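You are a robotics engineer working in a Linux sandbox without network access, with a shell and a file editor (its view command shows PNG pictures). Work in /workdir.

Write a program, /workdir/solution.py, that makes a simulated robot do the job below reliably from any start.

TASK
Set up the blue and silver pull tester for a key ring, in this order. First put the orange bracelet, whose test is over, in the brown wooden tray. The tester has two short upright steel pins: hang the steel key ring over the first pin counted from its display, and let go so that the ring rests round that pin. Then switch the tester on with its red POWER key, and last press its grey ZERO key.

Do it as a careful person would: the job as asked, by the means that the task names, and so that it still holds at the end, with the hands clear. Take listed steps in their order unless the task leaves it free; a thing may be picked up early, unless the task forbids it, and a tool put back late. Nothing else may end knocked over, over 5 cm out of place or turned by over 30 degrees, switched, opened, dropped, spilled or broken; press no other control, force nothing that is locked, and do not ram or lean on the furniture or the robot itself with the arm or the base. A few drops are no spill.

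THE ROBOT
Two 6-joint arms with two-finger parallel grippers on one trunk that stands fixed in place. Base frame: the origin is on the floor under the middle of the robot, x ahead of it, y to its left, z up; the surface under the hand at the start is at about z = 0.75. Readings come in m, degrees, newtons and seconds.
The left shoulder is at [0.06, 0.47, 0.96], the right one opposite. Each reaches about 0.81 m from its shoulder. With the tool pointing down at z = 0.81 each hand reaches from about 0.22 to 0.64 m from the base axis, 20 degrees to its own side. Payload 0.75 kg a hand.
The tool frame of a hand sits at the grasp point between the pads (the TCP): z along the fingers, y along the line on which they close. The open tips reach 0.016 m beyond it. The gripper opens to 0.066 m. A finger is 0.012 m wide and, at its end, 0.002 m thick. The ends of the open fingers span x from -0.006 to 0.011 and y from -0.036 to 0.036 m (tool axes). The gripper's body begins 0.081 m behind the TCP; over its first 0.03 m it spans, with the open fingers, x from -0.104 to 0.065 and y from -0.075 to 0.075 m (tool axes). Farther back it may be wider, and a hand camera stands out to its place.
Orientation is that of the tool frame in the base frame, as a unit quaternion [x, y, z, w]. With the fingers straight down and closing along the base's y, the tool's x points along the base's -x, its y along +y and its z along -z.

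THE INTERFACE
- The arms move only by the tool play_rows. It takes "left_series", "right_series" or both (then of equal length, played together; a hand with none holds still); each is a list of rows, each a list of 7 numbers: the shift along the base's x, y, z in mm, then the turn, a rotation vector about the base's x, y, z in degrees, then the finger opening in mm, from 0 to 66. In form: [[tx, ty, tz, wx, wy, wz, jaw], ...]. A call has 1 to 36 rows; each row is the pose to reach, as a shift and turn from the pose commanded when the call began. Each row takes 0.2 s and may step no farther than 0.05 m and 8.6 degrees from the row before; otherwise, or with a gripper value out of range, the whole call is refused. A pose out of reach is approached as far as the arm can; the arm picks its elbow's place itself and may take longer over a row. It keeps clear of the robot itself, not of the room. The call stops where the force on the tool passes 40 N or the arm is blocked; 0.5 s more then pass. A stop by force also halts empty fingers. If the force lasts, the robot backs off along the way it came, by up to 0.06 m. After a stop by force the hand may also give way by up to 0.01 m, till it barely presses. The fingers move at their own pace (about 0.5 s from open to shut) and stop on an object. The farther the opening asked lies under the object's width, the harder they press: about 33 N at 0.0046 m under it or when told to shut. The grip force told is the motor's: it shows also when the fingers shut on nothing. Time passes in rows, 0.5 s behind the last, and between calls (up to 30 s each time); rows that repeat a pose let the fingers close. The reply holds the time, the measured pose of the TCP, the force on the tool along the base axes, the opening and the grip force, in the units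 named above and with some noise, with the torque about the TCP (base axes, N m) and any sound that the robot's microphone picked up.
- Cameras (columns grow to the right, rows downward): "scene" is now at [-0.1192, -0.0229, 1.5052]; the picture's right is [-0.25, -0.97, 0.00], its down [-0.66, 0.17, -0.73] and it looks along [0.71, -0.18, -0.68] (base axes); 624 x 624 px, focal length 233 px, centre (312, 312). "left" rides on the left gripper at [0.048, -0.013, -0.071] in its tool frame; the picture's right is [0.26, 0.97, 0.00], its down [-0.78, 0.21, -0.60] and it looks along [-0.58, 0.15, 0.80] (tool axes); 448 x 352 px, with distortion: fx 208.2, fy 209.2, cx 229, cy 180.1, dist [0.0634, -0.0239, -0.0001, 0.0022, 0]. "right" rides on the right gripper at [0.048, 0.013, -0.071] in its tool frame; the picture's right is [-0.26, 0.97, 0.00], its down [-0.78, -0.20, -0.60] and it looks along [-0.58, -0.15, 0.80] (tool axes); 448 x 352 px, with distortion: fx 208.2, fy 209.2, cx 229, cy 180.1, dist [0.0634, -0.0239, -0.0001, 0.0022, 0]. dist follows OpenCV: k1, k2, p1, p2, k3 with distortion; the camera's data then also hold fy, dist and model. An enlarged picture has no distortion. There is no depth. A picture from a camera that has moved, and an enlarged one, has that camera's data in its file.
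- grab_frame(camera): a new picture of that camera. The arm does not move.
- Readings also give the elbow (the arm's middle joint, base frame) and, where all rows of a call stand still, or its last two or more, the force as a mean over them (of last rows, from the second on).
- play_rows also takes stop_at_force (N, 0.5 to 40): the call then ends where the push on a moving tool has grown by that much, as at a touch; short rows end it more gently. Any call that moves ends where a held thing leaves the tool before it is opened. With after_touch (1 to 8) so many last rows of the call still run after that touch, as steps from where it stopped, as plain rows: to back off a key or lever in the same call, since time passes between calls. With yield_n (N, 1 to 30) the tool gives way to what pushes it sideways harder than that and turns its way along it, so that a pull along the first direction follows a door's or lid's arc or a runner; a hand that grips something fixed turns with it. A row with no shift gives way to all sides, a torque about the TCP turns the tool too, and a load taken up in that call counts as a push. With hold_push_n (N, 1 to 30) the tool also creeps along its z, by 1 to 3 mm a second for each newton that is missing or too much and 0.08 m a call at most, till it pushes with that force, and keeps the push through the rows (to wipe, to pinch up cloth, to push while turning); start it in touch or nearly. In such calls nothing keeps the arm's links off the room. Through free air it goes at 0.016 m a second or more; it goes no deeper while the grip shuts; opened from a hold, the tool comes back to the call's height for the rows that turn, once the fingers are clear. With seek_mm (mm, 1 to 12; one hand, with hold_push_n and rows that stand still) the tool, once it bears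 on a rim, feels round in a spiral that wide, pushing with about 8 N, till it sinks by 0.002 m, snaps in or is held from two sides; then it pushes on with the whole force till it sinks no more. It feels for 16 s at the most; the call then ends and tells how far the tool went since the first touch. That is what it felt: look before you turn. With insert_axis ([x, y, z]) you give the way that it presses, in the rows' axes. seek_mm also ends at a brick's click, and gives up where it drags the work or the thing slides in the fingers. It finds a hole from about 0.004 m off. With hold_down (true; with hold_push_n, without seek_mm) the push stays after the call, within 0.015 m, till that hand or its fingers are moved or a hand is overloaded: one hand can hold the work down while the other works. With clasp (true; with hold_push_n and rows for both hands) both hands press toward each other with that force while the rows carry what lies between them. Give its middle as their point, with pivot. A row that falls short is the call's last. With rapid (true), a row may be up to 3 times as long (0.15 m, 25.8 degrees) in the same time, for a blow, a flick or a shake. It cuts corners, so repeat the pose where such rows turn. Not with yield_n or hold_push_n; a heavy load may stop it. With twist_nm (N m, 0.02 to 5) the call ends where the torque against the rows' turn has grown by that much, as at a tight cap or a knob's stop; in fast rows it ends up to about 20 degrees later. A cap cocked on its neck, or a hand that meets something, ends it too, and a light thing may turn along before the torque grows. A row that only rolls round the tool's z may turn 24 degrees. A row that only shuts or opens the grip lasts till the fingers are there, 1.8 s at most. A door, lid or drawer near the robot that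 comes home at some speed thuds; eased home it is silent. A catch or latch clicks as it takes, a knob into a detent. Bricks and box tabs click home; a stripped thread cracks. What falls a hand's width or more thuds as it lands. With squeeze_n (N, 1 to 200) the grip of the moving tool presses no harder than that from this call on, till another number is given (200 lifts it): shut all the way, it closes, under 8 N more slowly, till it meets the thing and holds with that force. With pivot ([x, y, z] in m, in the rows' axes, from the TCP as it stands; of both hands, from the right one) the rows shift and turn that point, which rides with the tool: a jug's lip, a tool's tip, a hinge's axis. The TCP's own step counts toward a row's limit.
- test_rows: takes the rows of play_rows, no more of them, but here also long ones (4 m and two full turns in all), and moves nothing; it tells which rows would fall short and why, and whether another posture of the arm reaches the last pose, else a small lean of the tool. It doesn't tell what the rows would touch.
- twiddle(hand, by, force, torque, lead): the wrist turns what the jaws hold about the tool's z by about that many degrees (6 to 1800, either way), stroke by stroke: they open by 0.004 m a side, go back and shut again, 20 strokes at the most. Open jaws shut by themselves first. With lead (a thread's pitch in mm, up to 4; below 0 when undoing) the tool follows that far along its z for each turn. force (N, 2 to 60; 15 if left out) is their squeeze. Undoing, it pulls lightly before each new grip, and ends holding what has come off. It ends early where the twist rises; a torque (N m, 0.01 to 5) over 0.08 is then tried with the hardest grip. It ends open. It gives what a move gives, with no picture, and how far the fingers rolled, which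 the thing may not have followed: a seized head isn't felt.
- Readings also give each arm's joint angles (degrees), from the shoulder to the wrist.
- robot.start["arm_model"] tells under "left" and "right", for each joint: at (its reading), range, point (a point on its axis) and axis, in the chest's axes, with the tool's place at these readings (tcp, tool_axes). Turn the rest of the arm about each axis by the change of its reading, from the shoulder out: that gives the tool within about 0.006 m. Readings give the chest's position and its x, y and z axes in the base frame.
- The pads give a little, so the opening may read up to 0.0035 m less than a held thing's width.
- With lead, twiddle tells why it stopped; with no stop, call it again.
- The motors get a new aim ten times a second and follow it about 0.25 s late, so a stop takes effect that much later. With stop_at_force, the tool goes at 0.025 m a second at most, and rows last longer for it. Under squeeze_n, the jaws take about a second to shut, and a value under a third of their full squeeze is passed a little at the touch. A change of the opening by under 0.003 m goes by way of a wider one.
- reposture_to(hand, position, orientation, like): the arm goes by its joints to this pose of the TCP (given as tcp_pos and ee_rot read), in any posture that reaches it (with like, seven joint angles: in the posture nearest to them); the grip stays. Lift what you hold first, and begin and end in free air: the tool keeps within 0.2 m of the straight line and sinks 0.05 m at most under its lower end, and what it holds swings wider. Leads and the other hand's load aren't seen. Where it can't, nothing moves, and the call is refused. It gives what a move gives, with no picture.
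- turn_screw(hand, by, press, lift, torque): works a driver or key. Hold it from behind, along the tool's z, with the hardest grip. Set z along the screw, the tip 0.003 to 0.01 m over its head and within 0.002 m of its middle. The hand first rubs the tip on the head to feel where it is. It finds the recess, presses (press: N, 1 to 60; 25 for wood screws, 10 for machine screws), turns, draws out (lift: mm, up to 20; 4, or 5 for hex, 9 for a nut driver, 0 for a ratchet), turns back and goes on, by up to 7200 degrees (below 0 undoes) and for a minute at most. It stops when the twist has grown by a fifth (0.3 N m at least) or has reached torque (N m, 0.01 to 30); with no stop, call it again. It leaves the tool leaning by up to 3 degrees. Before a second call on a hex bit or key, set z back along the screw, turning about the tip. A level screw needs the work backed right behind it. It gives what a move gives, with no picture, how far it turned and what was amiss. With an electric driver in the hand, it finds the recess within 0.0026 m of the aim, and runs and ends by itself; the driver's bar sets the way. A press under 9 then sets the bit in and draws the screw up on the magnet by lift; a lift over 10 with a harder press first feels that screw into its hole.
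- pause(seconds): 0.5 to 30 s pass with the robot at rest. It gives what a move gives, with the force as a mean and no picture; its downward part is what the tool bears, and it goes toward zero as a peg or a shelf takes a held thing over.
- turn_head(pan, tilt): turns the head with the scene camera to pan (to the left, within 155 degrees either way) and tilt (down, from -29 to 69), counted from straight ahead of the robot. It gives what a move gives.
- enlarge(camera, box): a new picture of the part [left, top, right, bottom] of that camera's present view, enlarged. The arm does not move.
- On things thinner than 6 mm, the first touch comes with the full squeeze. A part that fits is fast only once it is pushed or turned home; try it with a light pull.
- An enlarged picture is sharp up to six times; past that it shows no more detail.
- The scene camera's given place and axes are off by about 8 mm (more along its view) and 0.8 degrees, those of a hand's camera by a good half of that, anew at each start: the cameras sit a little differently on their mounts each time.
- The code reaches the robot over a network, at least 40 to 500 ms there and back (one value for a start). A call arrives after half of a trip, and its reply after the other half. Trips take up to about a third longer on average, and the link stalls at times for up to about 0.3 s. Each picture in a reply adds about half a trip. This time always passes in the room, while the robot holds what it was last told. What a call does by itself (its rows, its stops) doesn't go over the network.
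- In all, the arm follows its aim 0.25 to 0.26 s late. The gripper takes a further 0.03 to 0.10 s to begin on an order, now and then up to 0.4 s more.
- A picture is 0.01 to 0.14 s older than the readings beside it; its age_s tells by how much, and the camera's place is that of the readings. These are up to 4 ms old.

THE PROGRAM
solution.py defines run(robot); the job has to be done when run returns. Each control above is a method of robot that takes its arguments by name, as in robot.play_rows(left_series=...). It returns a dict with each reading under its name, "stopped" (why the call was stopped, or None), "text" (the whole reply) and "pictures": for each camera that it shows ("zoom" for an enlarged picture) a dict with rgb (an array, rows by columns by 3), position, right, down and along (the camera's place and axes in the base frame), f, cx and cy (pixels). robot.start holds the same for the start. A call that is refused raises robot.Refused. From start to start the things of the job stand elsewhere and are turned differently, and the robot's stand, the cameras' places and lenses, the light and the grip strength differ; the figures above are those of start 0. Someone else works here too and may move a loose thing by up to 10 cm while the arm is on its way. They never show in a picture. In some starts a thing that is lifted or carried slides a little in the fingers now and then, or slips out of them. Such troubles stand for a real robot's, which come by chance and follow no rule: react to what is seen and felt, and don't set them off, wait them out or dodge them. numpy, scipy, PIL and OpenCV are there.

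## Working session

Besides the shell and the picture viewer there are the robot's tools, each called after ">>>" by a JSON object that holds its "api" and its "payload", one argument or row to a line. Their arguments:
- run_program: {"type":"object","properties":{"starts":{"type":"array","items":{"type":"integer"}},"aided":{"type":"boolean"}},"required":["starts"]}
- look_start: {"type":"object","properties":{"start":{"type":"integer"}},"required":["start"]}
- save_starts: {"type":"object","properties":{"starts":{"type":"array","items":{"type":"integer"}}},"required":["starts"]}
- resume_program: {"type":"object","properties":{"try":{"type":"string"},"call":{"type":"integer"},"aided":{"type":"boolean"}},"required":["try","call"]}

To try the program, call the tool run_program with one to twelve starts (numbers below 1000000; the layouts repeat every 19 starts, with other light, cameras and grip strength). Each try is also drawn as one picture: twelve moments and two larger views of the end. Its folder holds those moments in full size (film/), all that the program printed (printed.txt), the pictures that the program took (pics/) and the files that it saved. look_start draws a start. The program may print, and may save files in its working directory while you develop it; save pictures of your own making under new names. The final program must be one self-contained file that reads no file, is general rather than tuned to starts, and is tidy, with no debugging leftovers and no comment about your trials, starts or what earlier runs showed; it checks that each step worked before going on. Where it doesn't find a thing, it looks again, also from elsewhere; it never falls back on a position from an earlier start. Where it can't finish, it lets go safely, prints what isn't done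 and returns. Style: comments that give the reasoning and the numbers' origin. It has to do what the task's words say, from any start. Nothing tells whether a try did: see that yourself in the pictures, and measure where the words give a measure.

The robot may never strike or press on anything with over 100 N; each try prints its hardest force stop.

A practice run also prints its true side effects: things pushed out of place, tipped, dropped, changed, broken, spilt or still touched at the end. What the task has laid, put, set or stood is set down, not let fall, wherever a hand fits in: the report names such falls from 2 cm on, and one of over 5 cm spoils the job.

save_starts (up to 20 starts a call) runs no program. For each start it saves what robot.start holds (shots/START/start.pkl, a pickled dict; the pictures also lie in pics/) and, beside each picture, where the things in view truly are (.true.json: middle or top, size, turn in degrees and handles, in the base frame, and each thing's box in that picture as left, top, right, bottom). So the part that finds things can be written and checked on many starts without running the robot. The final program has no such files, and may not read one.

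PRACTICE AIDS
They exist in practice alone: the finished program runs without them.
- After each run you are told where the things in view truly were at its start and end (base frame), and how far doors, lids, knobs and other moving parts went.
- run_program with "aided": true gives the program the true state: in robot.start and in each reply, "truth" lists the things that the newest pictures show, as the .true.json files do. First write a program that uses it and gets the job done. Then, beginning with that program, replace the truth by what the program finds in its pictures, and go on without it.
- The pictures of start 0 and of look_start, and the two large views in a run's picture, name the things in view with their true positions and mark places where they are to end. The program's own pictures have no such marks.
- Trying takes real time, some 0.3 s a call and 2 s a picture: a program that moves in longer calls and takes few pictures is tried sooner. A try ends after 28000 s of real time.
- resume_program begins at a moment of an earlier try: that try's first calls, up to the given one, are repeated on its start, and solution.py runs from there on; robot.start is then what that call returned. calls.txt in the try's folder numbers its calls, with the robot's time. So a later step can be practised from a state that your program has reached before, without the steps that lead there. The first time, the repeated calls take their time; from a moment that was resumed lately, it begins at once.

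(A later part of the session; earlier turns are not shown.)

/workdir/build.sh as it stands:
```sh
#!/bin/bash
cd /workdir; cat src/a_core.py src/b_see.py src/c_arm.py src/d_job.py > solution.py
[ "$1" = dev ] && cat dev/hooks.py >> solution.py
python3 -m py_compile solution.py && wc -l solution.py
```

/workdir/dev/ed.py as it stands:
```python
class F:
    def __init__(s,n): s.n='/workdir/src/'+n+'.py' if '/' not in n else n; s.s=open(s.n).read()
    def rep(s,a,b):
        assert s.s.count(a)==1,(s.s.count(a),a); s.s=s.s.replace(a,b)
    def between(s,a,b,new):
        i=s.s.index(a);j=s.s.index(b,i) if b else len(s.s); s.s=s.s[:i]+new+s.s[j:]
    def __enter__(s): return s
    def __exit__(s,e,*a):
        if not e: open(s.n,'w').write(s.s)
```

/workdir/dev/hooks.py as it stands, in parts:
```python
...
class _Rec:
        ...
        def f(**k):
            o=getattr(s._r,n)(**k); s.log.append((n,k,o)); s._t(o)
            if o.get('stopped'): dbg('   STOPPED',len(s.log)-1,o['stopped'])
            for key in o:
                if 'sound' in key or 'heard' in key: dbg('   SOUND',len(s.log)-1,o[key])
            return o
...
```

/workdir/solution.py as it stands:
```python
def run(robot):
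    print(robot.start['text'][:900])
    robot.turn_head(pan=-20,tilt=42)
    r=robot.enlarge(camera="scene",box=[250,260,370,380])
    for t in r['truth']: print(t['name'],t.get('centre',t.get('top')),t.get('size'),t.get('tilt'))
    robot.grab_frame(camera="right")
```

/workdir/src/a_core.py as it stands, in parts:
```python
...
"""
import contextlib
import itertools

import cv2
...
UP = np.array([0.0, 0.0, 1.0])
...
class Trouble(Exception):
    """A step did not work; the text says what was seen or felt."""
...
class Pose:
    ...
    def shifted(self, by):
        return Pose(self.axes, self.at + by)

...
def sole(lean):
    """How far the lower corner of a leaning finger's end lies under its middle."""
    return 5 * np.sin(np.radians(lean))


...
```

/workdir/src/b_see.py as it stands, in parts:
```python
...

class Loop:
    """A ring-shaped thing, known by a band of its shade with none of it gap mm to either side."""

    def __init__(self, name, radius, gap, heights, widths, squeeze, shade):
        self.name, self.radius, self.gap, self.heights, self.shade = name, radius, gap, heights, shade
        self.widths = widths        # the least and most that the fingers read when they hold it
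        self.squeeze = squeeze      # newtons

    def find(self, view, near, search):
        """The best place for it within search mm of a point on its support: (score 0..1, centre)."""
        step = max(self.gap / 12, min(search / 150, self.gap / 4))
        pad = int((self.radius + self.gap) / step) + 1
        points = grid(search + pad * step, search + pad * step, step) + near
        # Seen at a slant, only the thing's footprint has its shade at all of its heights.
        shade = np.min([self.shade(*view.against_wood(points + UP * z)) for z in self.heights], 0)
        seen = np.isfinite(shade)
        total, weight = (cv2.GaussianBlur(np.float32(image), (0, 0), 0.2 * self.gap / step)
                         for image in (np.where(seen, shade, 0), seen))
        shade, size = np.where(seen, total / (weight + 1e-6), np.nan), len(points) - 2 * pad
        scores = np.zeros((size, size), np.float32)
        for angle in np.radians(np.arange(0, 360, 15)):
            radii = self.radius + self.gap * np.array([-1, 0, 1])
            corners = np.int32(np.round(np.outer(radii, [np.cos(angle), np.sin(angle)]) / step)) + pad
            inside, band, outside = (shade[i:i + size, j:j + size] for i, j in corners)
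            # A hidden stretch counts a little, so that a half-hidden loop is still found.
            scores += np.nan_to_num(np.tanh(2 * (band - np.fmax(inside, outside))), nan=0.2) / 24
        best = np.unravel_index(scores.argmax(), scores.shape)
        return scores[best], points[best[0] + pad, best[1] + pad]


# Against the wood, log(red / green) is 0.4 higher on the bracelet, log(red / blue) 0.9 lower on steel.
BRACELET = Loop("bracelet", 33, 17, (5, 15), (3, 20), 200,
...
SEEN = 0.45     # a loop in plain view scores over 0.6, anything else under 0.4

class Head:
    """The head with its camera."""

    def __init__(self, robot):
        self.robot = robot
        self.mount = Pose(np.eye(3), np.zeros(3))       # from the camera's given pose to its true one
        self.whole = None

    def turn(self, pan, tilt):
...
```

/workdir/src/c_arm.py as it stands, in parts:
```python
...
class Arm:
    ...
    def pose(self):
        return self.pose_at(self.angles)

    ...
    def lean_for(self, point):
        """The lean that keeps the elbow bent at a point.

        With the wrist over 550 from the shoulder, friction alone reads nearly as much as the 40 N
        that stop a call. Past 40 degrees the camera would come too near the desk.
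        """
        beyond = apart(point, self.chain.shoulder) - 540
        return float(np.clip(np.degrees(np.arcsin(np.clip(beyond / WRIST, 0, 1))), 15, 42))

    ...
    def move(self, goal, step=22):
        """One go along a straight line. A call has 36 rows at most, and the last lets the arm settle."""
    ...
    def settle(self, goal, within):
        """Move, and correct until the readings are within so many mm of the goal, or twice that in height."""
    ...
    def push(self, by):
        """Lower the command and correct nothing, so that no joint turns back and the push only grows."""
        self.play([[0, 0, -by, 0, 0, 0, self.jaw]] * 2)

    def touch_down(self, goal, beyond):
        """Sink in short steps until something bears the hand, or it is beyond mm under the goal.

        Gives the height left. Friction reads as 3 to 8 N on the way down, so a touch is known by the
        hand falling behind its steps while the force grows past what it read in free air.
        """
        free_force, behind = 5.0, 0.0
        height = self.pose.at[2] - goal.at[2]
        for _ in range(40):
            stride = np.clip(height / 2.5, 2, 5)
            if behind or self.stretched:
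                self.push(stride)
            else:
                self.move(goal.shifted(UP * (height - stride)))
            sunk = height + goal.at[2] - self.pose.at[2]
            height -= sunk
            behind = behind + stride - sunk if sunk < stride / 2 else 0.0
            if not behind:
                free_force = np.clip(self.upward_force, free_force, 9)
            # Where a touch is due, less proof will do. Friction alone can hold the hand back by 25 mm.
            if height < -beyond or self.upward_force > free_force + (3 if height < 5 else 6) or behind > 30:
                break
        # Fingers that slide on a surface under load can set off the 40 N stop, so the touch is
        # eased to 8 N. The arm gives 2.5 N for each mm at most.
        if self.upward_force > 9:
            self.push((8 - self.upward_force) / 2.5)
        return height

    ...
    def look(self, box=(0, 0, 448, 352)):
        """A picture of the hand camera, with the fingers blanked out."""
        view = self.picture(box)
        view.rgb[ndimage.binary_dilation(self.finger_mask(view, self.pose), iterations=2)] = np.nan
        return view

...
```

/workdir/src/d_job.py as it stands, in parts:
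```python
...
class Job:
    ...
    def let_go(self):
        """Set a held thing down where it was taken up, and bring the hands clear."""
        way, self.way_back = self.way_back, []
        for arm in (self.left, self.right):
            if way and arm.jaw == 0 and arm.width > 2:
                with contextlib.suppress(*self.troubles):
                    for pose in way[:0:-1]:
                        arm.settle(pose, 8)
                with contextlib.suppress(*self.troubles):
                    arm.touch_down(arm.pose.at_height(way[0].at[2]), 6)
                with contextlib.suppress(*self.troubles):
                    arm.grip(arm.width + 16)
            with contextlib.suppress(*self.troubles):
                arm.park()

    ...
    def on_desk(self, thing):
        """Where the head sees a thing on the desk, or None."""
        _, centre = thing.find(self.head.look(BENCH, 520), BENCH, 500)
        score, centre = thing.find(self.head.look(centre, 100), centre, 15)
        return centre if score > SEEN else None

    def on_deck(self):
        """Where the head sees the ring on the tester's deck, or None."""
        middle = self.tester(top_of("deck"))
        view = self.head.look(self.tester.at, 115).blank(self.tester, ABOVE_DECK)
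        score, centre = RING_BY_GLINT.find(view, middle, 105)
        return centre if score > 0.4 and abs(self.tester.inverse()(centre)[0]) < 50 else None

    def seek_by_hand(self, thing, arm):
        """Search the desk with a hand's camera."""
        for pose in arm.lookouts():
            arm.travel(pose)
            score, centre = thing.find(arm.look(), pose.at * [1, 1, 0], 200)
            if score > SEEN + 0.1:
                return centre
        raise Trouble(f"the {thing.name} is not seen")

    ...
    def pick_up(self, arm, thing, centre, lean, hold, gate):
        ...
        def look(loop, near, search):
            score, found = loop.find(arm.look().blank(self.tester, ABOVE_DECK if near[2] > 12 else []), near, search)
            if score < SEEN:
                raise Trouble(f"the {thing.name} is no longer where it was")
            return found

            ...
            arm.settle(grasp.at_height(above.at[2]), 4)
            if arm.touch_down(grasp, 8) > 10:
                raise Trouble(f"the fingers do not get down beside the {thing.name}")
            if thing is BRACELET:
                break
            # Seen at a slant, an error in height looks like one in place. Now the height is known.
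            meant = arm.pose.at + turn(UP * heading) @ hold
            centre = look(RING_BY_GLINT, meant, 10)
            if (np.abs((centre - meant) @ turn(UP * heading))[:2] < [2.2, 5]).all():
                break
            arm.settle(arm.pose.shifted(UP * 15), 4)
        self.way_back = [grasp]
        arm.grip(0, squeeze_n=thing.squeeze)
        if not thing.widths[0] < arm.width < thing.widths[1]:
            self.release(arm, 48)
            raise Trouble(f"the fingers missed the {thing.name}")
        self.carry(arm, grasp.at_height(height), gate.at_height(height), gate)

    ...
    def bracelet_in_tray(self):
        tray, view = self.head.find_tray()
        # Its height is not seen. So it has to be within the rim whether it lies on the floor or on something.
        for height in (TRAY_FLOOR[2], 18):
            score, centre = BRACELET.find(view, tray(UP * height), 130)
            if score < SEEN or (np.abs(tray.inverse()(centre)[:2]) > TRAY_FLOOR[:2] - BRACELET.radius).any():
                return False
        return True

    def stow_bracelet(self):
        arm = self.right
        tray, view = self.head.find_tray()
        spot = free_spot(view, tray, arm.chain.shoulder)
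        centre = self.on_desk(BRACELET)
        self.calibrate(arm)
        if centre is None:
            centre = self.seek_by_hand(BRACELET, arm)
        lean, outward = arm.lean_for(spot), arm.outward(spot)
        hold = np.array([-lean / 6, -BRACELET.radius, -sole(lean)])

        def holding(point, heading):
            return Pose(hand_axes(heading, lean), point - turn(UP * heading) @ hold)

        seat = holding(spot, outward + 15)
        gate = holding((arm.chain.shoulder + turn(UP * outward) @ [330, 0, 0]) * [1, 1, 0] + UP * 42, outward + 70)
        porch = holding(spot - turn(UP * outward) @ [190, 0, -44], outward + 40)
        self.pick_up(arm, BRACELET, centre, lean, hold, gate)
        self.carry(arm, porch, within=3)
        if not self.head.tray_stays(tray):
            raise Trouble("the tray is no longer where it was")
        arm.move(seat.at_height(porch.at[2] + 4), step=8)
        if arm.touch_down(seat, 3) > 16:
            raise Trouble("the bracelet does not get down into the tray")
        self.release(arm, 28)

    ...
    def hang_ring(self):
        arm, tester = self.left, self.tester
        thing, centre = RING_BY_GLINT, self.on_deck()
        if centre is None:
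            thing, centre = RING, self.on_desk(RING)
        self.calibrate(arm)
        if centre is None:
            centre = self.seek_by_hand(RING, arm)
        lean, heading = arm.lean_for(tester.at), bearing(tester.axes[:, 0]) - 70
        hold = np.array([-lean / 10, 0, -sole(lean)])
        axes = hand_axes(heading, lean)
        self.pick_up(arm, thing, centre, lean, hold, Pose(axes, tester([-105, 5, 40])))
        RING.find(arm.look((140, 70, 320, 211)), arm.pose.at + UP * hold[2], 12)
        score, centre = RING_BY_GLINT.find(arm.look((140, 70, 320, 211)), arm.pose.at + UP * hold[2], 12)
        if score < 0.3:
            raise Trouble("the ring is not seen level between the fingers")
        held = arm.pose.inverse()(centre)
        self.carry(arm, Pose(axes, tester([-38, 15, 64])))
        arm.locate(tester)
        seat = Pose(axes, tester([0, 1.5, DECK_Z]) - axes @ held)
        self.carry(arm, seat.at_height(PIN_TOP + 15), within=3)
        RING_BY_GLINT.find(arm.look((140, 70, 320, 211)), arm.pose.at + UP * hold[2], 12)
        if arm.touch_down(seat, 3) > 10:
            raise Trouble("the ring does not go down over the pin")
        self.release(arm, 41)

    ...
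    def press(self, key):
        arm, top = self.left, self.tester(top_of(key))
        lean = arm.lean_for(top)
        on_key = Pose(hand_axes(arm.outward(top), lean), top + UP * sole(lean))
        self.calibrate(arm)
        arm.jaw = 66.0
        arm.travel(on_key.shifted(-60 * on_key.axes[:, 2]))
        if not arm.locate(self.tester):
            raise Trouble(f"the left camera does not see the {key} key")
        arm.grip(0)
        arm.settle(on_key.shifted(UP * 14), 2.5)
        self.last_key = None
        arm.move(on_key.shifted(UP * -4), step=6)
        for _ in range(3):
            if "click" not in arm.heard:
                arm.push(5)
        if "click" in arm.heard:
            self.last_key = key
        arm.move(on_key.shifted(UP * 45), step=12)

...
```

```bash
cd /workdir && PYTHONPATH=dev python3 - <<'E'
from ed import F
with F('b_see') as f:
    f.between("class Loop:","    def find(self, view, near, search):",'''@dataclasses.dataclass
class Loop:
    """A ring-shaped thing, known by a band of its shade with none of it gap mm to either side."""

    name: str
    radius: float
    gap: float
    heights: tuple      # at which its band is looked for
    shade: callable     # from the three tints to how much a point looks like it
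    seen: float         # midway between the scores of the thing and of the best of all else
    widths: tuple       # the least and most that the fingers read when they hold it
    squeeze: float      # newtons

''')
    f.between("# Against the wood, log(red","class Head:",'''def orange(red, yellow, light):
    """Against the wood, the bracelet's log(red / green) is 0.4 higher; red things lack its yellow."""
    return np.clip(red / 0.15 - 0.8, 0, 1) * np.clip(yellow / 0.2 + 2.5, 0, 1)


def grey(red, yellow, light):
    """Against the wood, steel's log(red / blue) is 0.9 lower."""
    return np.maximum(-(red + yellow) / 0.4, 0)


def glinting(red, yellow, light):
    """On the steel deck the ring has no colour of its own, but its glints and dark rims make steep slopes."""
    return np.minimum(np.hypot(*np.gradient(light)) / 0.1, 1)


# The bracelet is held by its 10 mm wall, with all the grip there is so that it does not droop. The
# ring is held across its 33 mm by the fingers' very ends, gently so that it does not squirt out.
BRACELET = Loop("bracelet", radius=33, gap=17, heights=(5, 15), shade=orange, seen=0.52, widths=(3, 20), squeeze=200)
RING = Loop("ring", radius=14.7, gap=6, heights=(3.3,), shade=grey, seen=0.52, widths=(25, 34), squeeze=14)
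RING_BY_GLINT = dataclasses.replace(RING, heights=(2,), shade=glinting, seen=0.45)


''')
with F('a_core') as f:
    f.rep("import contextlib\n","import contextlib\nimport dataclasses\n")
with F('c_arm') as f:
    f.rep("Past 40 degrees","Past 42 degrees")
    f.rep("def touch_down(self, goal, beyond):","def touch_down(self, goal, beyond, due=5, proof=3):")
    f.rep("(3 if height < 5 else 6)","(proof if height < due else 6)")
with F('d_job') as f:
    f.rep("arm.jaw == 0 and arm.width > 2:","arm.jaw == 0 and arm.width > 0.3:")
    f.rep("return centre if score > SEEN else None","return centre if score > thing.seen else None")
    f.rep("score > 0.4 and abs","score > RING_BY_GLINT.seen and abs")
    f.rep("if score > SEEN + 0.1:","if score > thing.seen:")
    f.rep("""            if score < SEEN:
                raise Trouble(f"the {thing.name} is no""","""            if score < loop.seen:
                raise Trouble(f"the {thing.name} is no""")
    f.rep("if score < SEEN or","if score < BRACELET.seen or")
    f.rep("""[2.2, 5]).all():
                break
            arm.settle(arm.pose.shifted(UP * 15), 4)
""","""[3.2, 5]).all():
                break
            arm.settle(arm.pose.shifted(UP * 15), 4)
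        else:
            raise Trouble("the fingers do not come to stand on both sides of the ring")
""")
    f.rep("if arm.touch_down(seat, 3) > 16:","if arm.touch_down(seat, 3, due=20, proof=1.5) > 24:")
    f.rep("hold = np.array([-lean / 10, 0, -sole(lean)])","hold = np.array([-4, 0, -sole(lean)])")
    f.rep("        RING.find(arm.look((140, 70, 320, 211)), arm.pose.at + UP * hold[2], 12)\n","")
    f.rep("within=3)\n        RING_BY_GLINT.find(arm.look((140, 70, 320, 211)), arm.pose.at + UP * hold[2], 12)\n","within=3)\n")
    f.between("        arm.move(on_key.shifted(UP * -4), step=6)","        if \"click\" in arm.heard:\n            self.last_key",'''        arm.move(on_key.shifted(UP * 4), step=5)
        for _ in range(10):
            if "click" in arm.heard or arm.upward_force > 22:
                break
            arm.push(3)
''')
E
grep -n SEEN src/*.py; ./build.sh dev
```

```text
1073 solution.py
```

>>> {"api": "run_program", "payload": {
  "starts": [3,5,9,10,11,12,14,16,18],
  "aided": true
}}

```text
start 3: the program ran to its end; ended at 265 s after 209 calls; force stops 0; side effects: none; picture: runs/016_start3/film.png
truly, at the start (base frame, m): orange bracelet middle [0.32, -0.182, 0.759], turned -26.0 degrees; wooden tray top [0.715, -0.28, 0.754], turned -90.0 degrees; large key ring middle [0.234, 0.084, 0.752], turned -8.0 degrees; tester pins top [0.525, 0.08, 0.768], turned -90.0 degrees; tester power key middle [0.501, 0.202, 0.798], slid to -0.0 (shut 0.0, open 0.002); tester zero key middle [0.501, 0.17, 0.798], slid to -0.0 (shut 0.0, open 0.002); counter clear key middle [0.506, -0.164, 0.787], slid to -0.0 (shut 0.0, open 0.002); counter add key middle [0.506, -0.196, 0.787], slid to -0.0 (shut 0.0, open 0.002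); tester slide middle [0.525, -0.003, 0.789], slid to -0.0 (shut 0.0, open 0.045); tally counter middle [0.52, -0.18, 0.767], turned -90.0 degrees; black buckle middle [0.528, -0.316, 0.754], turned -20.0 degrees; fuser plunger middle [0.6, 0.33, 0.886], slid to -0.0 (shut 0.0, open 0.022); jig slider middle [0.685, 0.0, 0.783], slid to 0.0 (shut 0.0, open 0.08); blue zip pull middle [0.485, 0.388, 0.754], turned -85.0 degrees; tan zip pull middle [0.64, -0.287, 0.759], turned -96.0 degrees
truly, at the end (base frame, m): orange bracelet middle [0.742, -0.258, 0.764], turned -95.0 degrees; wooden tray top [0.715, -0.279, 0.754], turned -90.0 degrees; large key ring middle [0.53, 0.091, 0.77], turned 176.0 degrees; tester pins top [0.525, 0.08, 0.768], turned -90.0 degrees; tester power key middle [0.501, 0.202, 0.798], slid to -0.0 (shut 0.0, open 0.002); tester zero key middle [0.501, 0.17, 0.798], slid to -0.0 (shut 0.0, open 0.002); order card middle [0.31, 0.7, 0.75], turned -86.0 degrees; rubber stamp middle [0.5, 0.64, 0.789], turned -80.0 degrees; length of olive paracord middle [0.478, -0.643, 0.752]; length of olive paracord middle [0.466, -0.663, 0.752]; fuser power key middle [0.57, 0.475, 0.792], slid to -0.0 (shut 0.0, open 0.002); lighter button middle [0.348, -0.786, 0.755], slid to -0.0 (shut 0.0, open 0.004); yellow lighter middle [0.313, -0.795, 0.756], turned -177.0 degrees; ink pad middle [0.43, 0.78, 0.757], turned -90.0 degrees; blue zip pull middle [0.485, 0.388, 0.754], turned -85.0 degrees; length of olive paracord middle [0.529, -0.605, 0.752]
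truly, parts that move: tester power key slides from 0 (shut) to 2 (open) mm: -0 at the start, -0 to 1.3 on the way, -0 at the end; tester zero key slides from 0 (shut) to 2 (open) mm: -0 at the start, -0 to 1.5 on the way, -0 at the end; counter clear key slides from 0 (shut) to 2 (open) mm: -0 at the start, -0 to -0 on the way, -0 at the end; counter add key slides from 0 (shut) to 2 (open) mm: -0 at the start, -0 to -0 on the way, -0 at the end; tester slide slides from 0 (shut) to 45 (open) mm: -0 at the start, -0 to -0 on the way, -0 at the end; fuser plunger slides from 0 (shut) to 22 (open) mm: -0 at the start, -0 to -0 on the way, -0 at the end; jig slider slides from 0 (shut) to 80 (open) mm: 0 at the start, 0 to 0 on the way, 0 at the end; fuser power key slides from 0 (shut) to 2 (open) mm: -0 at the start, -0 to -0 on the way, -0 at the end
Trouble: stopped in row 6 (left hand): the held thing left the tool; the commanded pose is now the measured one
All four steps are done.

start 5: the program ran to its end; ended at 202 s after 145 calls; force stops 0; side effects: none; picture: runs/016_start5/film.png
truly, at the start (base frame, m): orange bracelet middle [0.253, -0.06, 0.759], turned 58.0 degrees; wooden tray top [0.715, -0.28, 0.754], turned -90.0 degrees; large key ring middle [0.359, 0.139, 0.752], turned 175.0 degrees; tester pins top [0.525, 0.08, 0.768], turned -90.0 degrees; tester power key middle [0.501, 0.202, 0.798], slid to -0.0 (shut 0.0, open 0.002); tester zero key middle [0.501, 0.17, 0.798], slid to -0.0 (shut 0.0, open 0.002); fuser plunger middle [0.6, 0.33, 0.886], slid to -0.0 (shut 0.0, open 0.022); counter clear key middle [0.506, -0.164, 0.787], slid to -0.0 (shut 0.0, open 0.002); counter add key middle [0.506, -0.196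, 0.787], slid to -0.0 (shut 0.0, open 0.002); blue zip pull middle [0.485, 0.388, 0.754], turned -85.0 degrees; tester slide middle [0.525, -0.003, 0.789], slid to -0.0 (shut 0.0, open 0.045); tally counter middle [0.52, -0.18, 0.767], turned -90.0 degrees; cord end fuser middle [0.6, 0.4, 0.813], turned -90.0 degrees; fuser power key middle [0.57, 0.475, 0.792], slid to -0.0 (shut 0.0, open 0.002); black buckle middle [0.528, -0.316, 0.754], turned -20.0 degrees; bracelet jig middle [0.685, 0.02, 0.784], turned -90.0 degrees
truly, at the end (base frame, m): orange bracelet middle [0.747, -0.251, 0.764], turned -53.0 degrees; wooden tray top [0.716, -0.28, 0.754], turned -90.0 degrees; large key ring middle [0.526, 0.094, 0.77], turned 176.0 degrees; tester pins top [0.525, 0.08, 0.768], turned -90.0 degrees; tester power key middle [0.501, 0.202, 0.798], slid to -0.0 (shut 0.0, open 0.002); tester zero key middle [0.501, 0.17, 0.798], slid to -0.0 (shut 0.0, open 0.002); order card middle [0.31, 0.7, 0.75], turned -86.0 degrees; rubber stamp middle [0.5, 0.64, 0.789], turned -80.0 degrees; length of olive paracord middle [0.478, -0.643, 0.752]; length of olive paracord middle [0.466, -0.663, 0.752]; ink pad middle [0.43, 0.78, 0.757], turned -90.0 degrees; fuser power key middle [0.57, 0.475, 0.792], slid to -0.0 (shut 0.0, open 0.002); lighter button middle [0.348, -0.786, 0.755], slid to -0.0 (shut 0.0, open 0.004); yellow lighter middle [0.313, -0.795, 0.756], turned -177.0 degrees; blue zip pull middle [0.485, 0.388, 0.754], turned -85.0 degrees; length of olive paracord middle [0.53, -0.604, 0.752]
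truly, parts that move: tester power key slides from 0 (shut) to 2 (open) mm: -0 at the start, -0 to 0.7 on the way, -0 at the end; tester zero key slides from 0 (shut) to 2 (open) mm: -0 at the start, -0 to 0.6 on the way, -0 at the end; fuser plunger slides from 0 (shut) to 22 (open) mm: -0 at the start, -0 to -0 on the way, -0 at the end; counter clear key slides from 0 (shut) to 2 (open) mm: -0 at the start, -0 to -0 on the way, -0 at the end; counter add key slides from 0 (shut) to 2 (open) mm: -0 at the start, -0 to -0 on the way, -0 at the end; tester slide slides from 0 (shut) to 45 (open) mm: -0 at the start, -0 to -0 on the way, -0 at the end; fuser power key slides from 0 (shut) to 2 (open) mm: -0 at the start, -0 to -0 on the way, -0 at the end; jig slider slides from 0 (shut) to 80 (open) mm: 0 at the start, 0 to 0 on the way, 0 at the end
All four steps are done.

start 9: the program ran to its end; ended at 192 s after 140 calls; force stops 0; side effects: none; picture: runs/016_start9/film.png
truly, at the start (base frame, m): orange bracelet middle [0.359, -0.11, 0.759], turned -165.0 degrees; wooden tray top [0.715, -0.33, 0.754], turned -90.0 degrees; large key ring middle [0.296, 0.054, 0.752], turned -144.0 degrees; tester pins top [0.525, 0.03, 0.768], turned -90.0 degrees; tester power key middle [0.501, 0.152, 0.798], slid to -0.0 (shut 0.0, open 0.002); tester zero key middle [0.501, 0.12, 0.798], slid to -0.0 (shut 0.0, open 0.002); counter clear key middle [0.506, -0.214, 0.787], slid to -0.0 (shut 0.0, open 0.002); counter add key middle [0.506, -0.246, 0.787], slid to -0.0 (shut 0.0, open 0.002); tester slide middle [0.525, -0.053, 0.789], slid to -0.0 (shut 0.0, open 0.045); tally counter middle [0.52, -0.23, 0.767], turned -90.0 degrees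; fuser plunger middle [0.6, 0.28, 0.886], slid to -0.0 (shut 0.0, open 0.022); blue zip pull middle [0.485, 0.338, 0.754], turned -85.0 degrees; black buckle middle [0.528, -0.366, 0.754], turned -20.0 degrees; cord end fuser middle [0.6, 0.35, 0.813], turned -90.0 degrees; jig slider middle [0.685, -0.05, 0.783], slid to 0.0 (shut 0.0, open 0.08)
truly, at the end (base frame, m): orange bracelet middle [0.751, -0.297, 0.764], turned 139.0 degrees; wooden tray top [0.716, -0.331, 0.754], turned -90.0 degrees; large key ring middle [0.524, 0.042, 0.77], turned -131.0 degrees; tester pins top [0.525, 0.03, 0.768], turned -90.0 degrees; tester power key middle [0.501, 0.152, 0.798], slid to -0.0 (shut 0.0, open 0.002); tester zero key middle [0.501, 0.12, 0.798], slid to -0.0 (shut 0.0, open 0.002); order card middle [0.31, 0.65, 0.75], turned -86.0 degrees; rubber stamp middle [0.5, 0.59, 0.789], turned -80.0 degrees; ink pad middle [0.43, 0.73, 0.757], turned -90.0 degrees; length of olive paracord middle [0.478, -0.693, 0.752]; length of olive paracord middle [0.466, -0.713, 0.752]; length of olive paracord middle [0.53, -0.654, 0.752]; fuser power key middle [0.57, 0.425, 0.792], slid to -0.0 (shut 0.0, open 0.002); red bead middle [0.685, 0.647, 0.897], turned -90.0 degrees; red bead middle [0.681, 0.669, 0.897], turned -90.0 degrees; lighter button middle [0.348, -0.836, 0.755], slid to -0.0 (shut 0.0, open 0.004)
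truly, parts that move: tester power key slides from 0 (shut) to 2 (open) mm: -0 at the start, -0 to 1.5 on the way, -0 at the end; tester zero key slides from 0 (shut) to 2 (open) mm: -0 at the start, -0 to 0.8 on the way, -0 at the end; counter clear key slides from 0 (shut) to 2 (open) mm: -0 at the start, -0 to -0 on the way, -0 at the end; counter add key slides from 0 (shut) to 2 (open) mm: -0 at the start, -0 to -0 on the way, -0 at the end; tester slide slides from 0 (shut) to 45 (open) mm: -0 at the start, -0 to -0 on the way, -0 at the end; fuser plunger slides from 0 (shut) to 22 (open) mm: -0 at the start, -0 to -0 on the way, -0 at the end; jig slider slides from 0 (shut) to 80 (open) mm: 0 at the start, 0 to 0 on the way, 0 at the end; fuser power key slides from 0 (shut) to 2 (open) mm: -0 at the start, -0 to -0 on the way, -0 at the end
All four steps are done.

start 10: the program ran to its end; ended at 201 s after 157 calls; force stops 0; side effects: none; picture: runs/016_start10/film.png
truly, at the start (base frame, m): orange bracelet middle [0.347, -0.258, 0.759], turned -136.0 degrees; wooden tray top [0.665, -0.28, 0.754], turned -90.0 degrees; large key ring middle [0.318, 0.188, 0.752], turned 122.0 degrees; tester pins top [0.475, 0.08, 0.768], turned -90.0 degrees; tester power key middle [0.451, 0.202, 0.798], slid to -0.0 (shut 0.0, open 0.002); tester zero key middle [0.451, 0.17, 0.798], slid to -0.0 (shut 0.0, open 0.002); counter clear key middle [0.456, -0.164, 0.787], slid to -0.0 (shut 0.0, open 0.002); counter add key middle [0.456, -0.196, 0.787], slid to -0.0 (shut 0.0, open 0.002); tester slide middle [0.475, -0.003, 0.789], slid to -0.0 (shut 0.0, open 0.045); fuser plunger middle [0.55, 0.33, 0.886], slid to -0.0 (shut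 0.0, open 0.022); tally counter middle [0.47, -0.18, 0.767], turned -90.0 degrees; blue zip pull middle [0.435, 0.388, 0.754], turned -85.0 degrees; black buckle middle [0.478, -0.316, 0.754], turned -20.0 degrees; cord end fuser middle [0.55, 0.4, 0.813], turned -90.0 degrees; jig slider middle [0.635, 0.0, 0.783], slid to 0.0 (shut 0.0, open 0.08); bracelet jig middle [0.635, 0.02, 0.784], turned -90.0 degrees
truly, at the end (base frame, m): orange bracelet middle [0.694, -0.244, 0.764], turned 171.0 degrees; wooden tray top [0.665, -0.28, 0.754], turned -90.0 degrees; large key ring middle [0.477, 0.092, 0.77], turned 134.0 degrees; tester pins top [0.475, 0.08, 0.768], turned -90.0 degrees; tester power key middle [0.451, 0.202, 0.798], slid to -0.0 (shut 0.0, open 0.002); tester zero key middle [0.451, 0.17, 0.798], slid to -0.0 (shut 0.0, open 0.002); rubber stamp middle [0.45, 0.64, 0.789], turned -80.0 degrees; order card middle [0.26, 0.7, 0.75], turned -86.0 degrees; fuser power key middle [0.52, 0.475, 0.792], slid to -0.0 (shut 0.0, open 0.002); length of olive paracord middle [0.428, -0.643, 0.752]; length of olive paracord middle [0.416, -0.663, 0.752]; fuser plunger middle [0.55, 0.33, 0.886], slid to -0.0 (shut 0.0, open 0.022); blue zip pull middle [0.435, 0.388, 0.754], turned -85.0 degrees; length of olive paracord middle [0.479, -0.605, 0.752]; ink pad middle [0.38, 0.78, 0.757], turned -90.0 degrees; lighter button middle [0.298, -0.786, 0.755], slid to -0.0 (shut 0.0, open 0.004)
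truly, parts that move: tester power key slides from 0 (shut) to 2 (open) mm: -0 at the start, -0 to 1.5 on the way, -0 at the end; tester zero key slides from 0 (shut) to 2 (open) mm: -0 at the start, -0 to 1.5 on the way, -0 at the end; counter clear key slides from 0 (shut) to 2 (open) mm: -0 at the start, -0 to -0 on the way, -0 at the end; counter add key slides from 0 (shut) to 2 (open) mm: -0 at the start, -0 to -0 on the way, -0 at the end; tester slide slides from 0 (shut) to 45 (open) mm: -0 at the start, -0 to -0 on the way, -0 at the end; fuser plunger slides from 0 (shut) to 22 (open) mm: -0 at the start, -0 to -0 on the way, -0 at the end; jig slider slides from 0 (shut) to 80 (open) mm: 0 at the start, 0 to 0 on the way, 0 at the end; fuser power key slides from 0 (shut) to 2 (open) mm: -0 at the start, -0 to -0 on the way, -0 at the end
All four steps are done.

start 11: the program ran to its end; ended at 240 s after 146 calls; force stops 0; side effects: none; picture: runs/016_start11/film.png
truly, at the start (base frame, m): orange bracelet middle [0.23, -0.248, 0.759], turned -47.0 degrees; wooden tray top [0.665, -0.33, 0.754], turned -90.0 degrees; large key ring middle [0.273, 0.074, 0.752], turned -25.0 degrees; tester pins top [0.475, 0.03, 0.768], turned -90.0 degrees; tester power key middle [0.451, 0.152, 0.798], slid to -0.0 (shut 0.0, open 0.002); tester zero key middle [0.451, 0.12, 0.798], slid to -0.0 (shut 0.0, open 0.002); fuser plunger middle [0.55, 0.28, 0.886], slid to -0.0 (shut 0.0, open 0.022); tester slide middle [0.475, -0.053, 0.789], slid to -0.0 (shut 0.0, open 0.045); counter clear key middle [0.456, -0.214, 0.787], slid to -0.0 (shut 0.0, open 0.002); counter add key middle [0.456, -0.246, 0.787], slid to -0.0 (shut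 0.0, open 0.002); blue zip pull middle [0.435, 0.338, 0.754], turned -85.0 degrees; tally counter middle [0.47, -0.23, 0.767], turned -90.0 degrees; cord end fuser middle [0.55, 0.35, 0.813], turned -90.0 degrees; fuser power key middle [0.52, 0.425, 0.792], slid to -0.0 (shut 0.0, open 0.002)
truly, at the end (base frame, m): orange bracelet middle [0.696, -0.291, 0.764], turned -166.0 degrees; wooden tray top [0.665, -0.33, 0.754], turned -90.0 degrees; large key ring middle [0.477, 0.044, 0.77], turned -26.0 degrees; tester pins top [0.475, 0.03, 0.768], turned -90.0 degrees; tester power key middle [0.451, 0.152, 0.798], slid to -0.0 (shut 0.0, open 0.002); tester zero key middle [0.451, 0.12, 0.798], slid to -0.0 (shut 0.0, open 0.002); rubber stamp middle [0.45, 0.59, 0.789], turned -80.0 degrees; order card middle [0.26, 0.65, 0.75], turned -86.0 degrees; ink pad middle [0.38, 0.73, 0.757], turned -90.0 degrees; fuser power key middle [0.52, 0.425, 0.792], slid to -0.0 (shut 0.0, open 0.002); length of olive paracord middle [0.428, -0.693, 0.752]; red bead middle [0.636, 0.647, 0.897], turned -90.0 degrees; length of olive paracord middle [0.416, -0.713, 0.752]; length of olive paracord middle [0.479, -0.655, 0.752]; blue zip pull middle [0.435, 0.338, 0.754], turned -85.0 degrees; fuser plunger middle [0.55, 0.28, 0.886], slid to -0.0 (shut 0.0, open 0.022)
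truly, parts that move: tester power key slides from 0 (shut) to 2 (open) mm: -0 at the start, -0 to 0.7 on the way, -0 at the end; tester zero key slides from 0 (shut) to 2 (open) mm: -0 at the start, -0 to 1 on the way, -0 at the end; fuser plunger slides from 0 (shut) to 22 (open) mm: -0 at the start, -0 to -0 on the way, -0 at the end; tester slide slides from 0 (shut) to 45 (open) mm: -0 at the start, -0 to -0 on the way, -0 at the end; counter clear key slides from 0 (shut) to 2 (open) mm: -0 at the start, -0 to -0 on the way, -0 at the end; counter add key slides from 0 (shut) to 2 (open) mm: -0 at the start, -0 to -0 on the way, -0 at the end; fuser power key slides from 0 (shut) to 2 (open) mm: -0 at the start, -0 to -0 on the way, -0 at the end; jig slider slides from 0 (shut) to 80 (open) mm: 0 at the start, 0 to 0 on the way, 0 at the end
All four steps are done.

start 12: the program ran to its end; ended at 227 s after 141 calls; force stops 0; side effects: none; picture: runs/016_start12/film.png
truly, at the start (base frame, m): orange bracelet middle [0.315, -0.125, 0.759], turned -22.0 degrees; wooden tray top [0.665, -0.33, 0.754], turned -90.0 degrees; large key ring middle [0.322, 0.13, 0.752], turned 88.0 degrees; tester pins top [0.475, 0.03, 0.768], turned -90.0 degrees; tester power key middle [0.451, 0.152, 0.798], slid to -0.0 (shut 0.0, open 0.002); tester zero key middle [0.451, 0.12, 0.798], slid to -0.0 (shut 0.0, open 0.002); tester slide middle [0.475, -0.053, 0.789], slid to -0.0 (shut 0.0, open 0.045); counter clear key middle [0.456, -0.214, 0.787], slid to -0.0 (shut 0.0, open 0.002); counter add key middle [0.456, -0.246, 0.787], slid to -0.0 (shut 0.0, open 0.002); fuser plunger middle [0.55, 0.28, 0.886], slid to -0.0 (shut 0.0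, open 0.022); tally counter middle [0.47, -0.23, 0.767], turned -90.0 degrees; blue zip pull middle [0.435, 0.338, 0.754], turned -85.0 degrees; jig slider middle [0.635, -0.05, 0.783], slid to 0.0 (shut 0.0, open 0.08); black buckle middle [0.478, -0.366, 0.754], turned -20.0 degrees; cord end fuser middle [0.55, 0.35, 0.813], turned -90.0 degrees; black buckle tongue middle [0.472, -0.382, 0.754], turned -20.0 degrees
truly, at the end (base frame, m): orange bracelet middle [0.69, -0.302, 0.764], turned -96.0 degrees; wooden tray top [0.664, -0.329, 0.754], turned -90.0 degrees; large key ring middle [0.481, 0.043, 0.77], turned 87.0 degrees; tester pins top [0.475, 0.03, 0.768], turned -90.0 degrees; tester power key middle [0.451, 0.152, 0.798], slid to -0.0 (shut 0.0, open 0.002); tester zero key middle [0.451, 0.12, 0.798], slid to -0.0 (shut 0.0, open 0.002); rubber stamp middle [0.45, 0.59, 0.789], turned -80.0 degrees; order card middle [0.26, 0.65, 0.75], turned -86.0 degrees; ink pad middle [0.38, 0.73, 0.757], turned -90.0 degrees; length of olive paracord middle [0.428, -0.693, 0.752]; length of olive paracord middle [0.416, -0.713, 0.752]; length of olive paracord middle [0.48, -0.654, 0.752]; blue zip pull middle [0.435, 0.338, 0.754], turned -85.0 degrees; blotted order slip middle [0.485, 0.75, 0.751], its own corners [[0.45, 0.815, 0.75], [0.444, 0.689, 0.75], [0.52, 0.685, 0.75], [0.526, 0.811, 0.751]], 100% lying open; length of olive paracord middle [0.537, -0.607, 0.752]; black buckle tongue middle [0.472, -0.382, 0.754], turned -20.0 degrees
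truly, parts that move: tester power key slides from 0 (shut) to 2 (open) mm: -0 at the start, -0 to 1.5 on the way, -0 at the end; tester zero key slides from 0 (shut) to 2 (open) mm: -0 at the start, -0 to 0.8 on the way, -0 at the end; tester slide slides from 0 (shut) to 45 (open) mm: -0 at the start, -0 to -0 on the way, -0 at the end; counter clear key slides from 0 (shut) to 2 (open) mm: -0 at the start, -0 to -0 on the way, -0 at the end; counter add key slides from 0 (shut) to 2 (open) mm: -0 at the start, -0 to -0 on the way, -0 at the end; fuser plunger slides from 0 (shut) to 22 (open) mm: -0 at the start, -0 to -0 on the way, -0 at the end; jig slider slides from 0 (shut) to 80 (open) mm: 0 at the start, 0 to 0 on the way, 0 at the end; fuser power key slides from 0 (shut) to 2 (open) mm: -0 at the start, -0 to -0 on the way, -0 at the end
All four steps are done.

start 14: the program ran to its end; ended at 265 s after 177 calls; force stops 0; side effects: none; picture: runs/016_start14/film.png
truly, at the start (base frame, m): orange bracelet middle [0.246, -0.132, 0.759], turned -100.0 degrees; wooden tray top [0.715, -0.28, 0.754], turned -90.0 degrees; large key ring middle [0.376, 0.163, 0.752], turned 8.0 degrees; tester pins top [0.525, 0.08, 0.768], turned -90.0 degrees; tester power key middle [0.501, 0.202, 0.798], slid to -0.0 (shut 0.0, open 0.002); tester zero key middle [0.501, 0.17, 0.798], slid to -0.0 (shut 0.0, open 0.002); tester slide middle [0.525, -0.003, 0.789], slid to -0.0 (shut 0.0, open 0.045); counter clear key middle [0.506, -0.164, 0.787], slid to -0.0 (shut 0.0, open 0.002); fuser plunger middle [0.6, 0.33, 0.886], slid to -0.0 (shut 0.0, open 0.022); counter add key middle [0.506, -0.196, 0.787], slid to -0.0 (shut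 0.0, open 0.002); tally counter middle [0.52, -0.18, 0.767], turned -90.0 degrees; blue zip pull middle [0.485, 0.388, 0.754], turned -85.0 degrees
truly, at the end (base frame, m): orange bracelet middle [0.748, -0.258, 0.764], turned 138.0 degrees; wooden tray top [0.717, -0.277, 0.754], turned -90.0 degrees; large key ring middle [0.528, 0.094, 0.77], turned -47.0 degrees; tester pins top [0.525, 0.08, 0.768], turned -90.0 degrees; tester power key middle [0.501, 0.202, 0.798], slid to -0.0 (shut 0.0, open 0.002); tester zero key middle [0.501, 0.17, 0.798], slid to -0.0 (shut 0.0, open 0.002); order card middle [0.31, 0.7, 0.75], turned -86.0 degrees; rubber stamp middle [0.5, 0.64, 0.789], turned -80.0 degrees; length of olive paracord middle [0.466, -0.663, 0.752]; length of olive paracord middle [0.478, -0.643, 0.752]; fuser power key middle [0.57, 0.475, 0.792], slid to -0.0 (shut 0.0, open 0.002); lighter button middle [0.348, -0.786, 0.755], slid to -0.0 (shut 0.0, open 0.004); blue zip pull middle [0.485, 0.388, 0.754], turned -85.0 degrees; yellow lighter middle [0.313, -0.795, 0.756], turned -177.0 degrees; ink pad middle [0.43, 0.78, 0.757], turned -90.0 degrees; fuser plunger middle [0.6, 0.33, 0.886], slid to -0.0 (shut 0.0, open 0.022)
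truly, parts that move: tester power key slides from 0 (shut) to 2 (open) mm: -0 at the start, -0 to 1.5 on the way, -0 at the end; tester zero key slides from 0 (shut) to 2 (open) mm: -0 at the start, -0 to 1.5 on the way, -0 at the end; tester slide slides from 0 (shut) to 45 (open) mm: -0 at the start, -0 to -0 on the way, -0 at the end; counter clear key slides from 0 (shut) to 2 (open) mm: -0 at the start, -0 to -0 on the way, -0 at the end; fuser plunger slides from 0 (shut) to 22 (open) mm: -0 at the start, -0 to -0 on the way, -0 at the end; counter add key slides from 0 (shut) to 2 (open) mm: -0 at the start, -0 to -0 on the way, -0 at the end; fuser power key slides from 0 (shut) to 2 (open) mm: -0 at the start, -0 to -0 on the way, -0 at the end; jig slider slides from 0 (shut) to 80 (open) mm: 0 at the start, 0 to 0 on the way, 0 at the end
Trouble: the fingers missed the ring
All four steps are done.

start 16: the program ran to its end; ended at 209 s after 162 calls; force stops 0; side effects: none; picture: runs/016_start16/film.png
truly, at the start (base frame, m): orange bracelet middle [0.262, -0.222, 0.759], turned 80.0 degrees; wooden tray top [0.665, -0.28, 0.754], turned -90.0 degrees; large key ring middle [0.318, 0.004, 0.752], turned 147.0 degrees; tester pins top [0.475, 0.08, 0.768], turned -90.0 degrees; tester power key middle [0.451, 0.202, 0.798], slid to -0.0 (shut 0.0, open 0.002); tester zero key middle [0.451, 0.17, 0.798], slid to -0.0 (shut 0.0, open 0.002); tester slide middle [0.475, -0.003, 0.789], slid to -0.0 (shut 0.0, open 0.045); counter clear key middle [0.456, -0.164, 0.787], slid to -0.0 (shut 0.0, open 0.002); counter add key middle [0.456, -0.196, 0.787], slid to -0.0 (shut 0.0, open 0.002); tally counter middle [0.47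, -0.18, 0.767], turned -90.0 degrees; fuser plunger middle [0.55, 0.33, 0.886], slid to -0.0 (shut 0.0, open 0.022); black buckle middle [0.478, -0.316, 0.754], turned -20.0 degrees
truly, at the end (base frame, m): orange bracelet middle [0.699, -0.24, 0.764], turned -10.0 degrees; wooden tray top [0.665, -0.28, 0.754], turned -90.0 degrees; large key ring middle [0.476, 0.093, 0.77], turned 132.0 degrees; tester pins top [0.475, 0.08, 0.768], turned -90.0 degrees; tester power key middle [0.451, 0.202, 0.798], slid to -0.0 (shut 0.0, open 0.002); tester zero key middle [0.451, 0.17, 0.798], slid to -0.0 (shut 0.0, open 0.002); rubber stamp middle [0.45, 0.64, 0.789], turned -80.0 degrees; order card middle [0.26, 0.7, 0.75], turned -86.0 degrees; fuser power key middle [0.52, 0.475, 0.792], slid to -0.0 (shut 0.0, open 0.002); length of olive paracord middle [0.428, -0.643, 0.752]; length of olive paracord middle [0.416, -0.663, 0.752]; blue zip pull middle [0.435, 0.388, 0.754], turned -85.0 degrees; length of olive paracord middle [0.479, -0.605, 0.752]; fuser plunger middle [0.55, 0.33, 0.886], slid to -0.0 (shut 0.0, open 0.022); ink pad middle [0.38, 0.78, 0.757], turned -90.0 degrees; lighter button middle [0.298, -0.786, 0.755], slid to -0.0 (shut 0.0, open 0.004)
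truly, parts that move: tester power key slides from 0 (shut) to 2 (open) mm: -0 at the start, -0 to 0.7 on the way, -0 at the end; tester zero key slides from 0 (shut) to 2 (open) mm: -0 at the start, -0 to 0.9 on the way, -0 at the end; tester slide slides from 0 (shut) to 45 (open) mm: -0 at the start, -0 to -0 on the way, -0 at the end; counter clear key slides from 0 (shut) to 2 (open) mm: -0 at the start, -0 to -0 on the way, -0 at the end; counter add key slides from 0 (shut) to 2 (open) mm: -0 at the start, -0 to -0 on the way, -0 at the end; fuser plunger slides from 0 (shut) to 22 (open) mm: -0 at the start, -0 to -0 on the way, -0 at the end; fuser power key slides from 0 (shut) to 2 (open) mm: -0 at the start, -0 to -0 on the way, -0 at the end; jig slider slides from 0 (shut) to 80 (open) mm: 0 at the start, 0 to 0 on the way, 0 at the end
All four steps are done.

start 18: the program ran to its end; ended at 227 s after 151 calls; force stops 0; side effects: none; picture: runs/016_start18/film.png
truly, at the start (base frame, m): orange bracelet middle [0.265, -0.087, 0.759], turned -6.0 degrees; wooden tray top [0.715, -0.28, 0.754], turned -90.0 degrees; large key ring middle [0.384, 0.132, 0.752], turned 117.0 degrees; tester pins top [0.525, 0.08, 0.768], turned -90.0 degrees; tester power key middle [0.501, 0.202, 0.798], slid to -0.0 (shut 0.0, open 0.002); tester zero key middle [0.501, 0.17, 0.798], slid to -0.0 (shut 0.0, open 0.002); counter clear key middle [0.506, -0.164, 0.787], slid to -0.0 (shut 0.0, open 0.002); counter add key middle [0.506, -0.196, 0.787], slid to -0.0 (shut 0.0, open 0.002); tally counter middle [0.52, -0.18, 0.767], turned -90.0 degrees; tester slide middle [0.525, -0.003, 0.789], slid to -0.0 (shut 0.0, open 0.045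); fuser plunger middle [0.6, 0.33, 0.886], slid to -0.0 (shut 0.0, open 0.022); black buckle middle [0.528, -0.316, 0.754], turned -20.0 degrees; black buckle tongue middle [0.522, -0.332, 0.754], turned -20.0 degrees; blue zip pull middle [0.485, 0.388, 0.754], turned -85.0 degrees; cord end fuser middle [0.6, 0.4, 0.813], turned -90.0 degrees; tan zip pull middle [0.64, -0.287, 0.759], turned -96.0 degrees
truly, at the end (base frame, m): orange bracelet middle [0.739, -0.252, 0.764], turned -115.0 degrees; wooden tray top [0.714, -0.279, 0.754], turned -90.0 degrees; large key ring middle [0.525, 0.093, 0.77], turned 133.0 degrees; tester pins top [0.525, 0.08, 0.768], turned -90.0 degrees; tester power key middle [0.501, 0.202, 0.798], slid to -0.0 (shut 0.0, open 0.002); tester zero key middle [0.501, 0.17, 0.798], slid to -0.0 (shut 0.0, open 0.002); order card middle [0.31, 0.7, 0.75], turned -86.0 degrees; rubber stamp middle [0.5, 0.64, 0.789], turned -80.0 degrees; length of olive paracord middle [0.478, -0.643, 0.752]; length of olive paracord middle [0.466, -0.663, 0.752]; fuser power key middle [0.57, 0.475, 0.792], slid to -0.0 (shut 0.0, open 0.002); ink pad middle [0.43, 0.78, 0.757], turned -90.0 degrees; blue zip pull middle [0.485, 0.388, 0.754], turned -85.0 degrees; lighter button middle [0.348, -0.786, 0.755], slid to -0.0 (shut 0.0, open 0.004); yellow lighter middle [0.313, -0.795, 0.756], turned -177.0 degrees; length of olive paracord middle [0.53, -0.604, 0.752]
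truly, parts that move: tester power key slides from 0 (shut) to 2 (open) mm: -0 at the start, -0 to 1.3 on the way, -0 at the end; tester zero key slides from 0 (shut) to 2 (open) mm: -0 at the start, -0 to 1.5 on the way, -0 at the end; counter clear key slides from 0 (shut) to 2 (open) mm: -0 at the start, -0 to -0 on the way, -0 at the end; counter add key slides from 0 (shut) to 2 (open) mm: -0 at the start, -0 to -0 on the way, -0 at the end; tester slide slides from 0 (shut) to 45 (open) mm: -0 at the start, -0 to -0 on the way, -0 at the end; fuser plunger slides from 0 (shut) to 22 (open) mm: -0 at the start, -0 to -0 on the way, -0 at the end; fuser power key slides from 0 (shut) to 2 (open) mm: -0 at the start, -0 to -0 on the way, -0 at the end; jig slider slides from 0 (shut) to 80 (open) mm: 0 at the start, 0 to 0 on the way, 0 at the end
All four steps are done.
```

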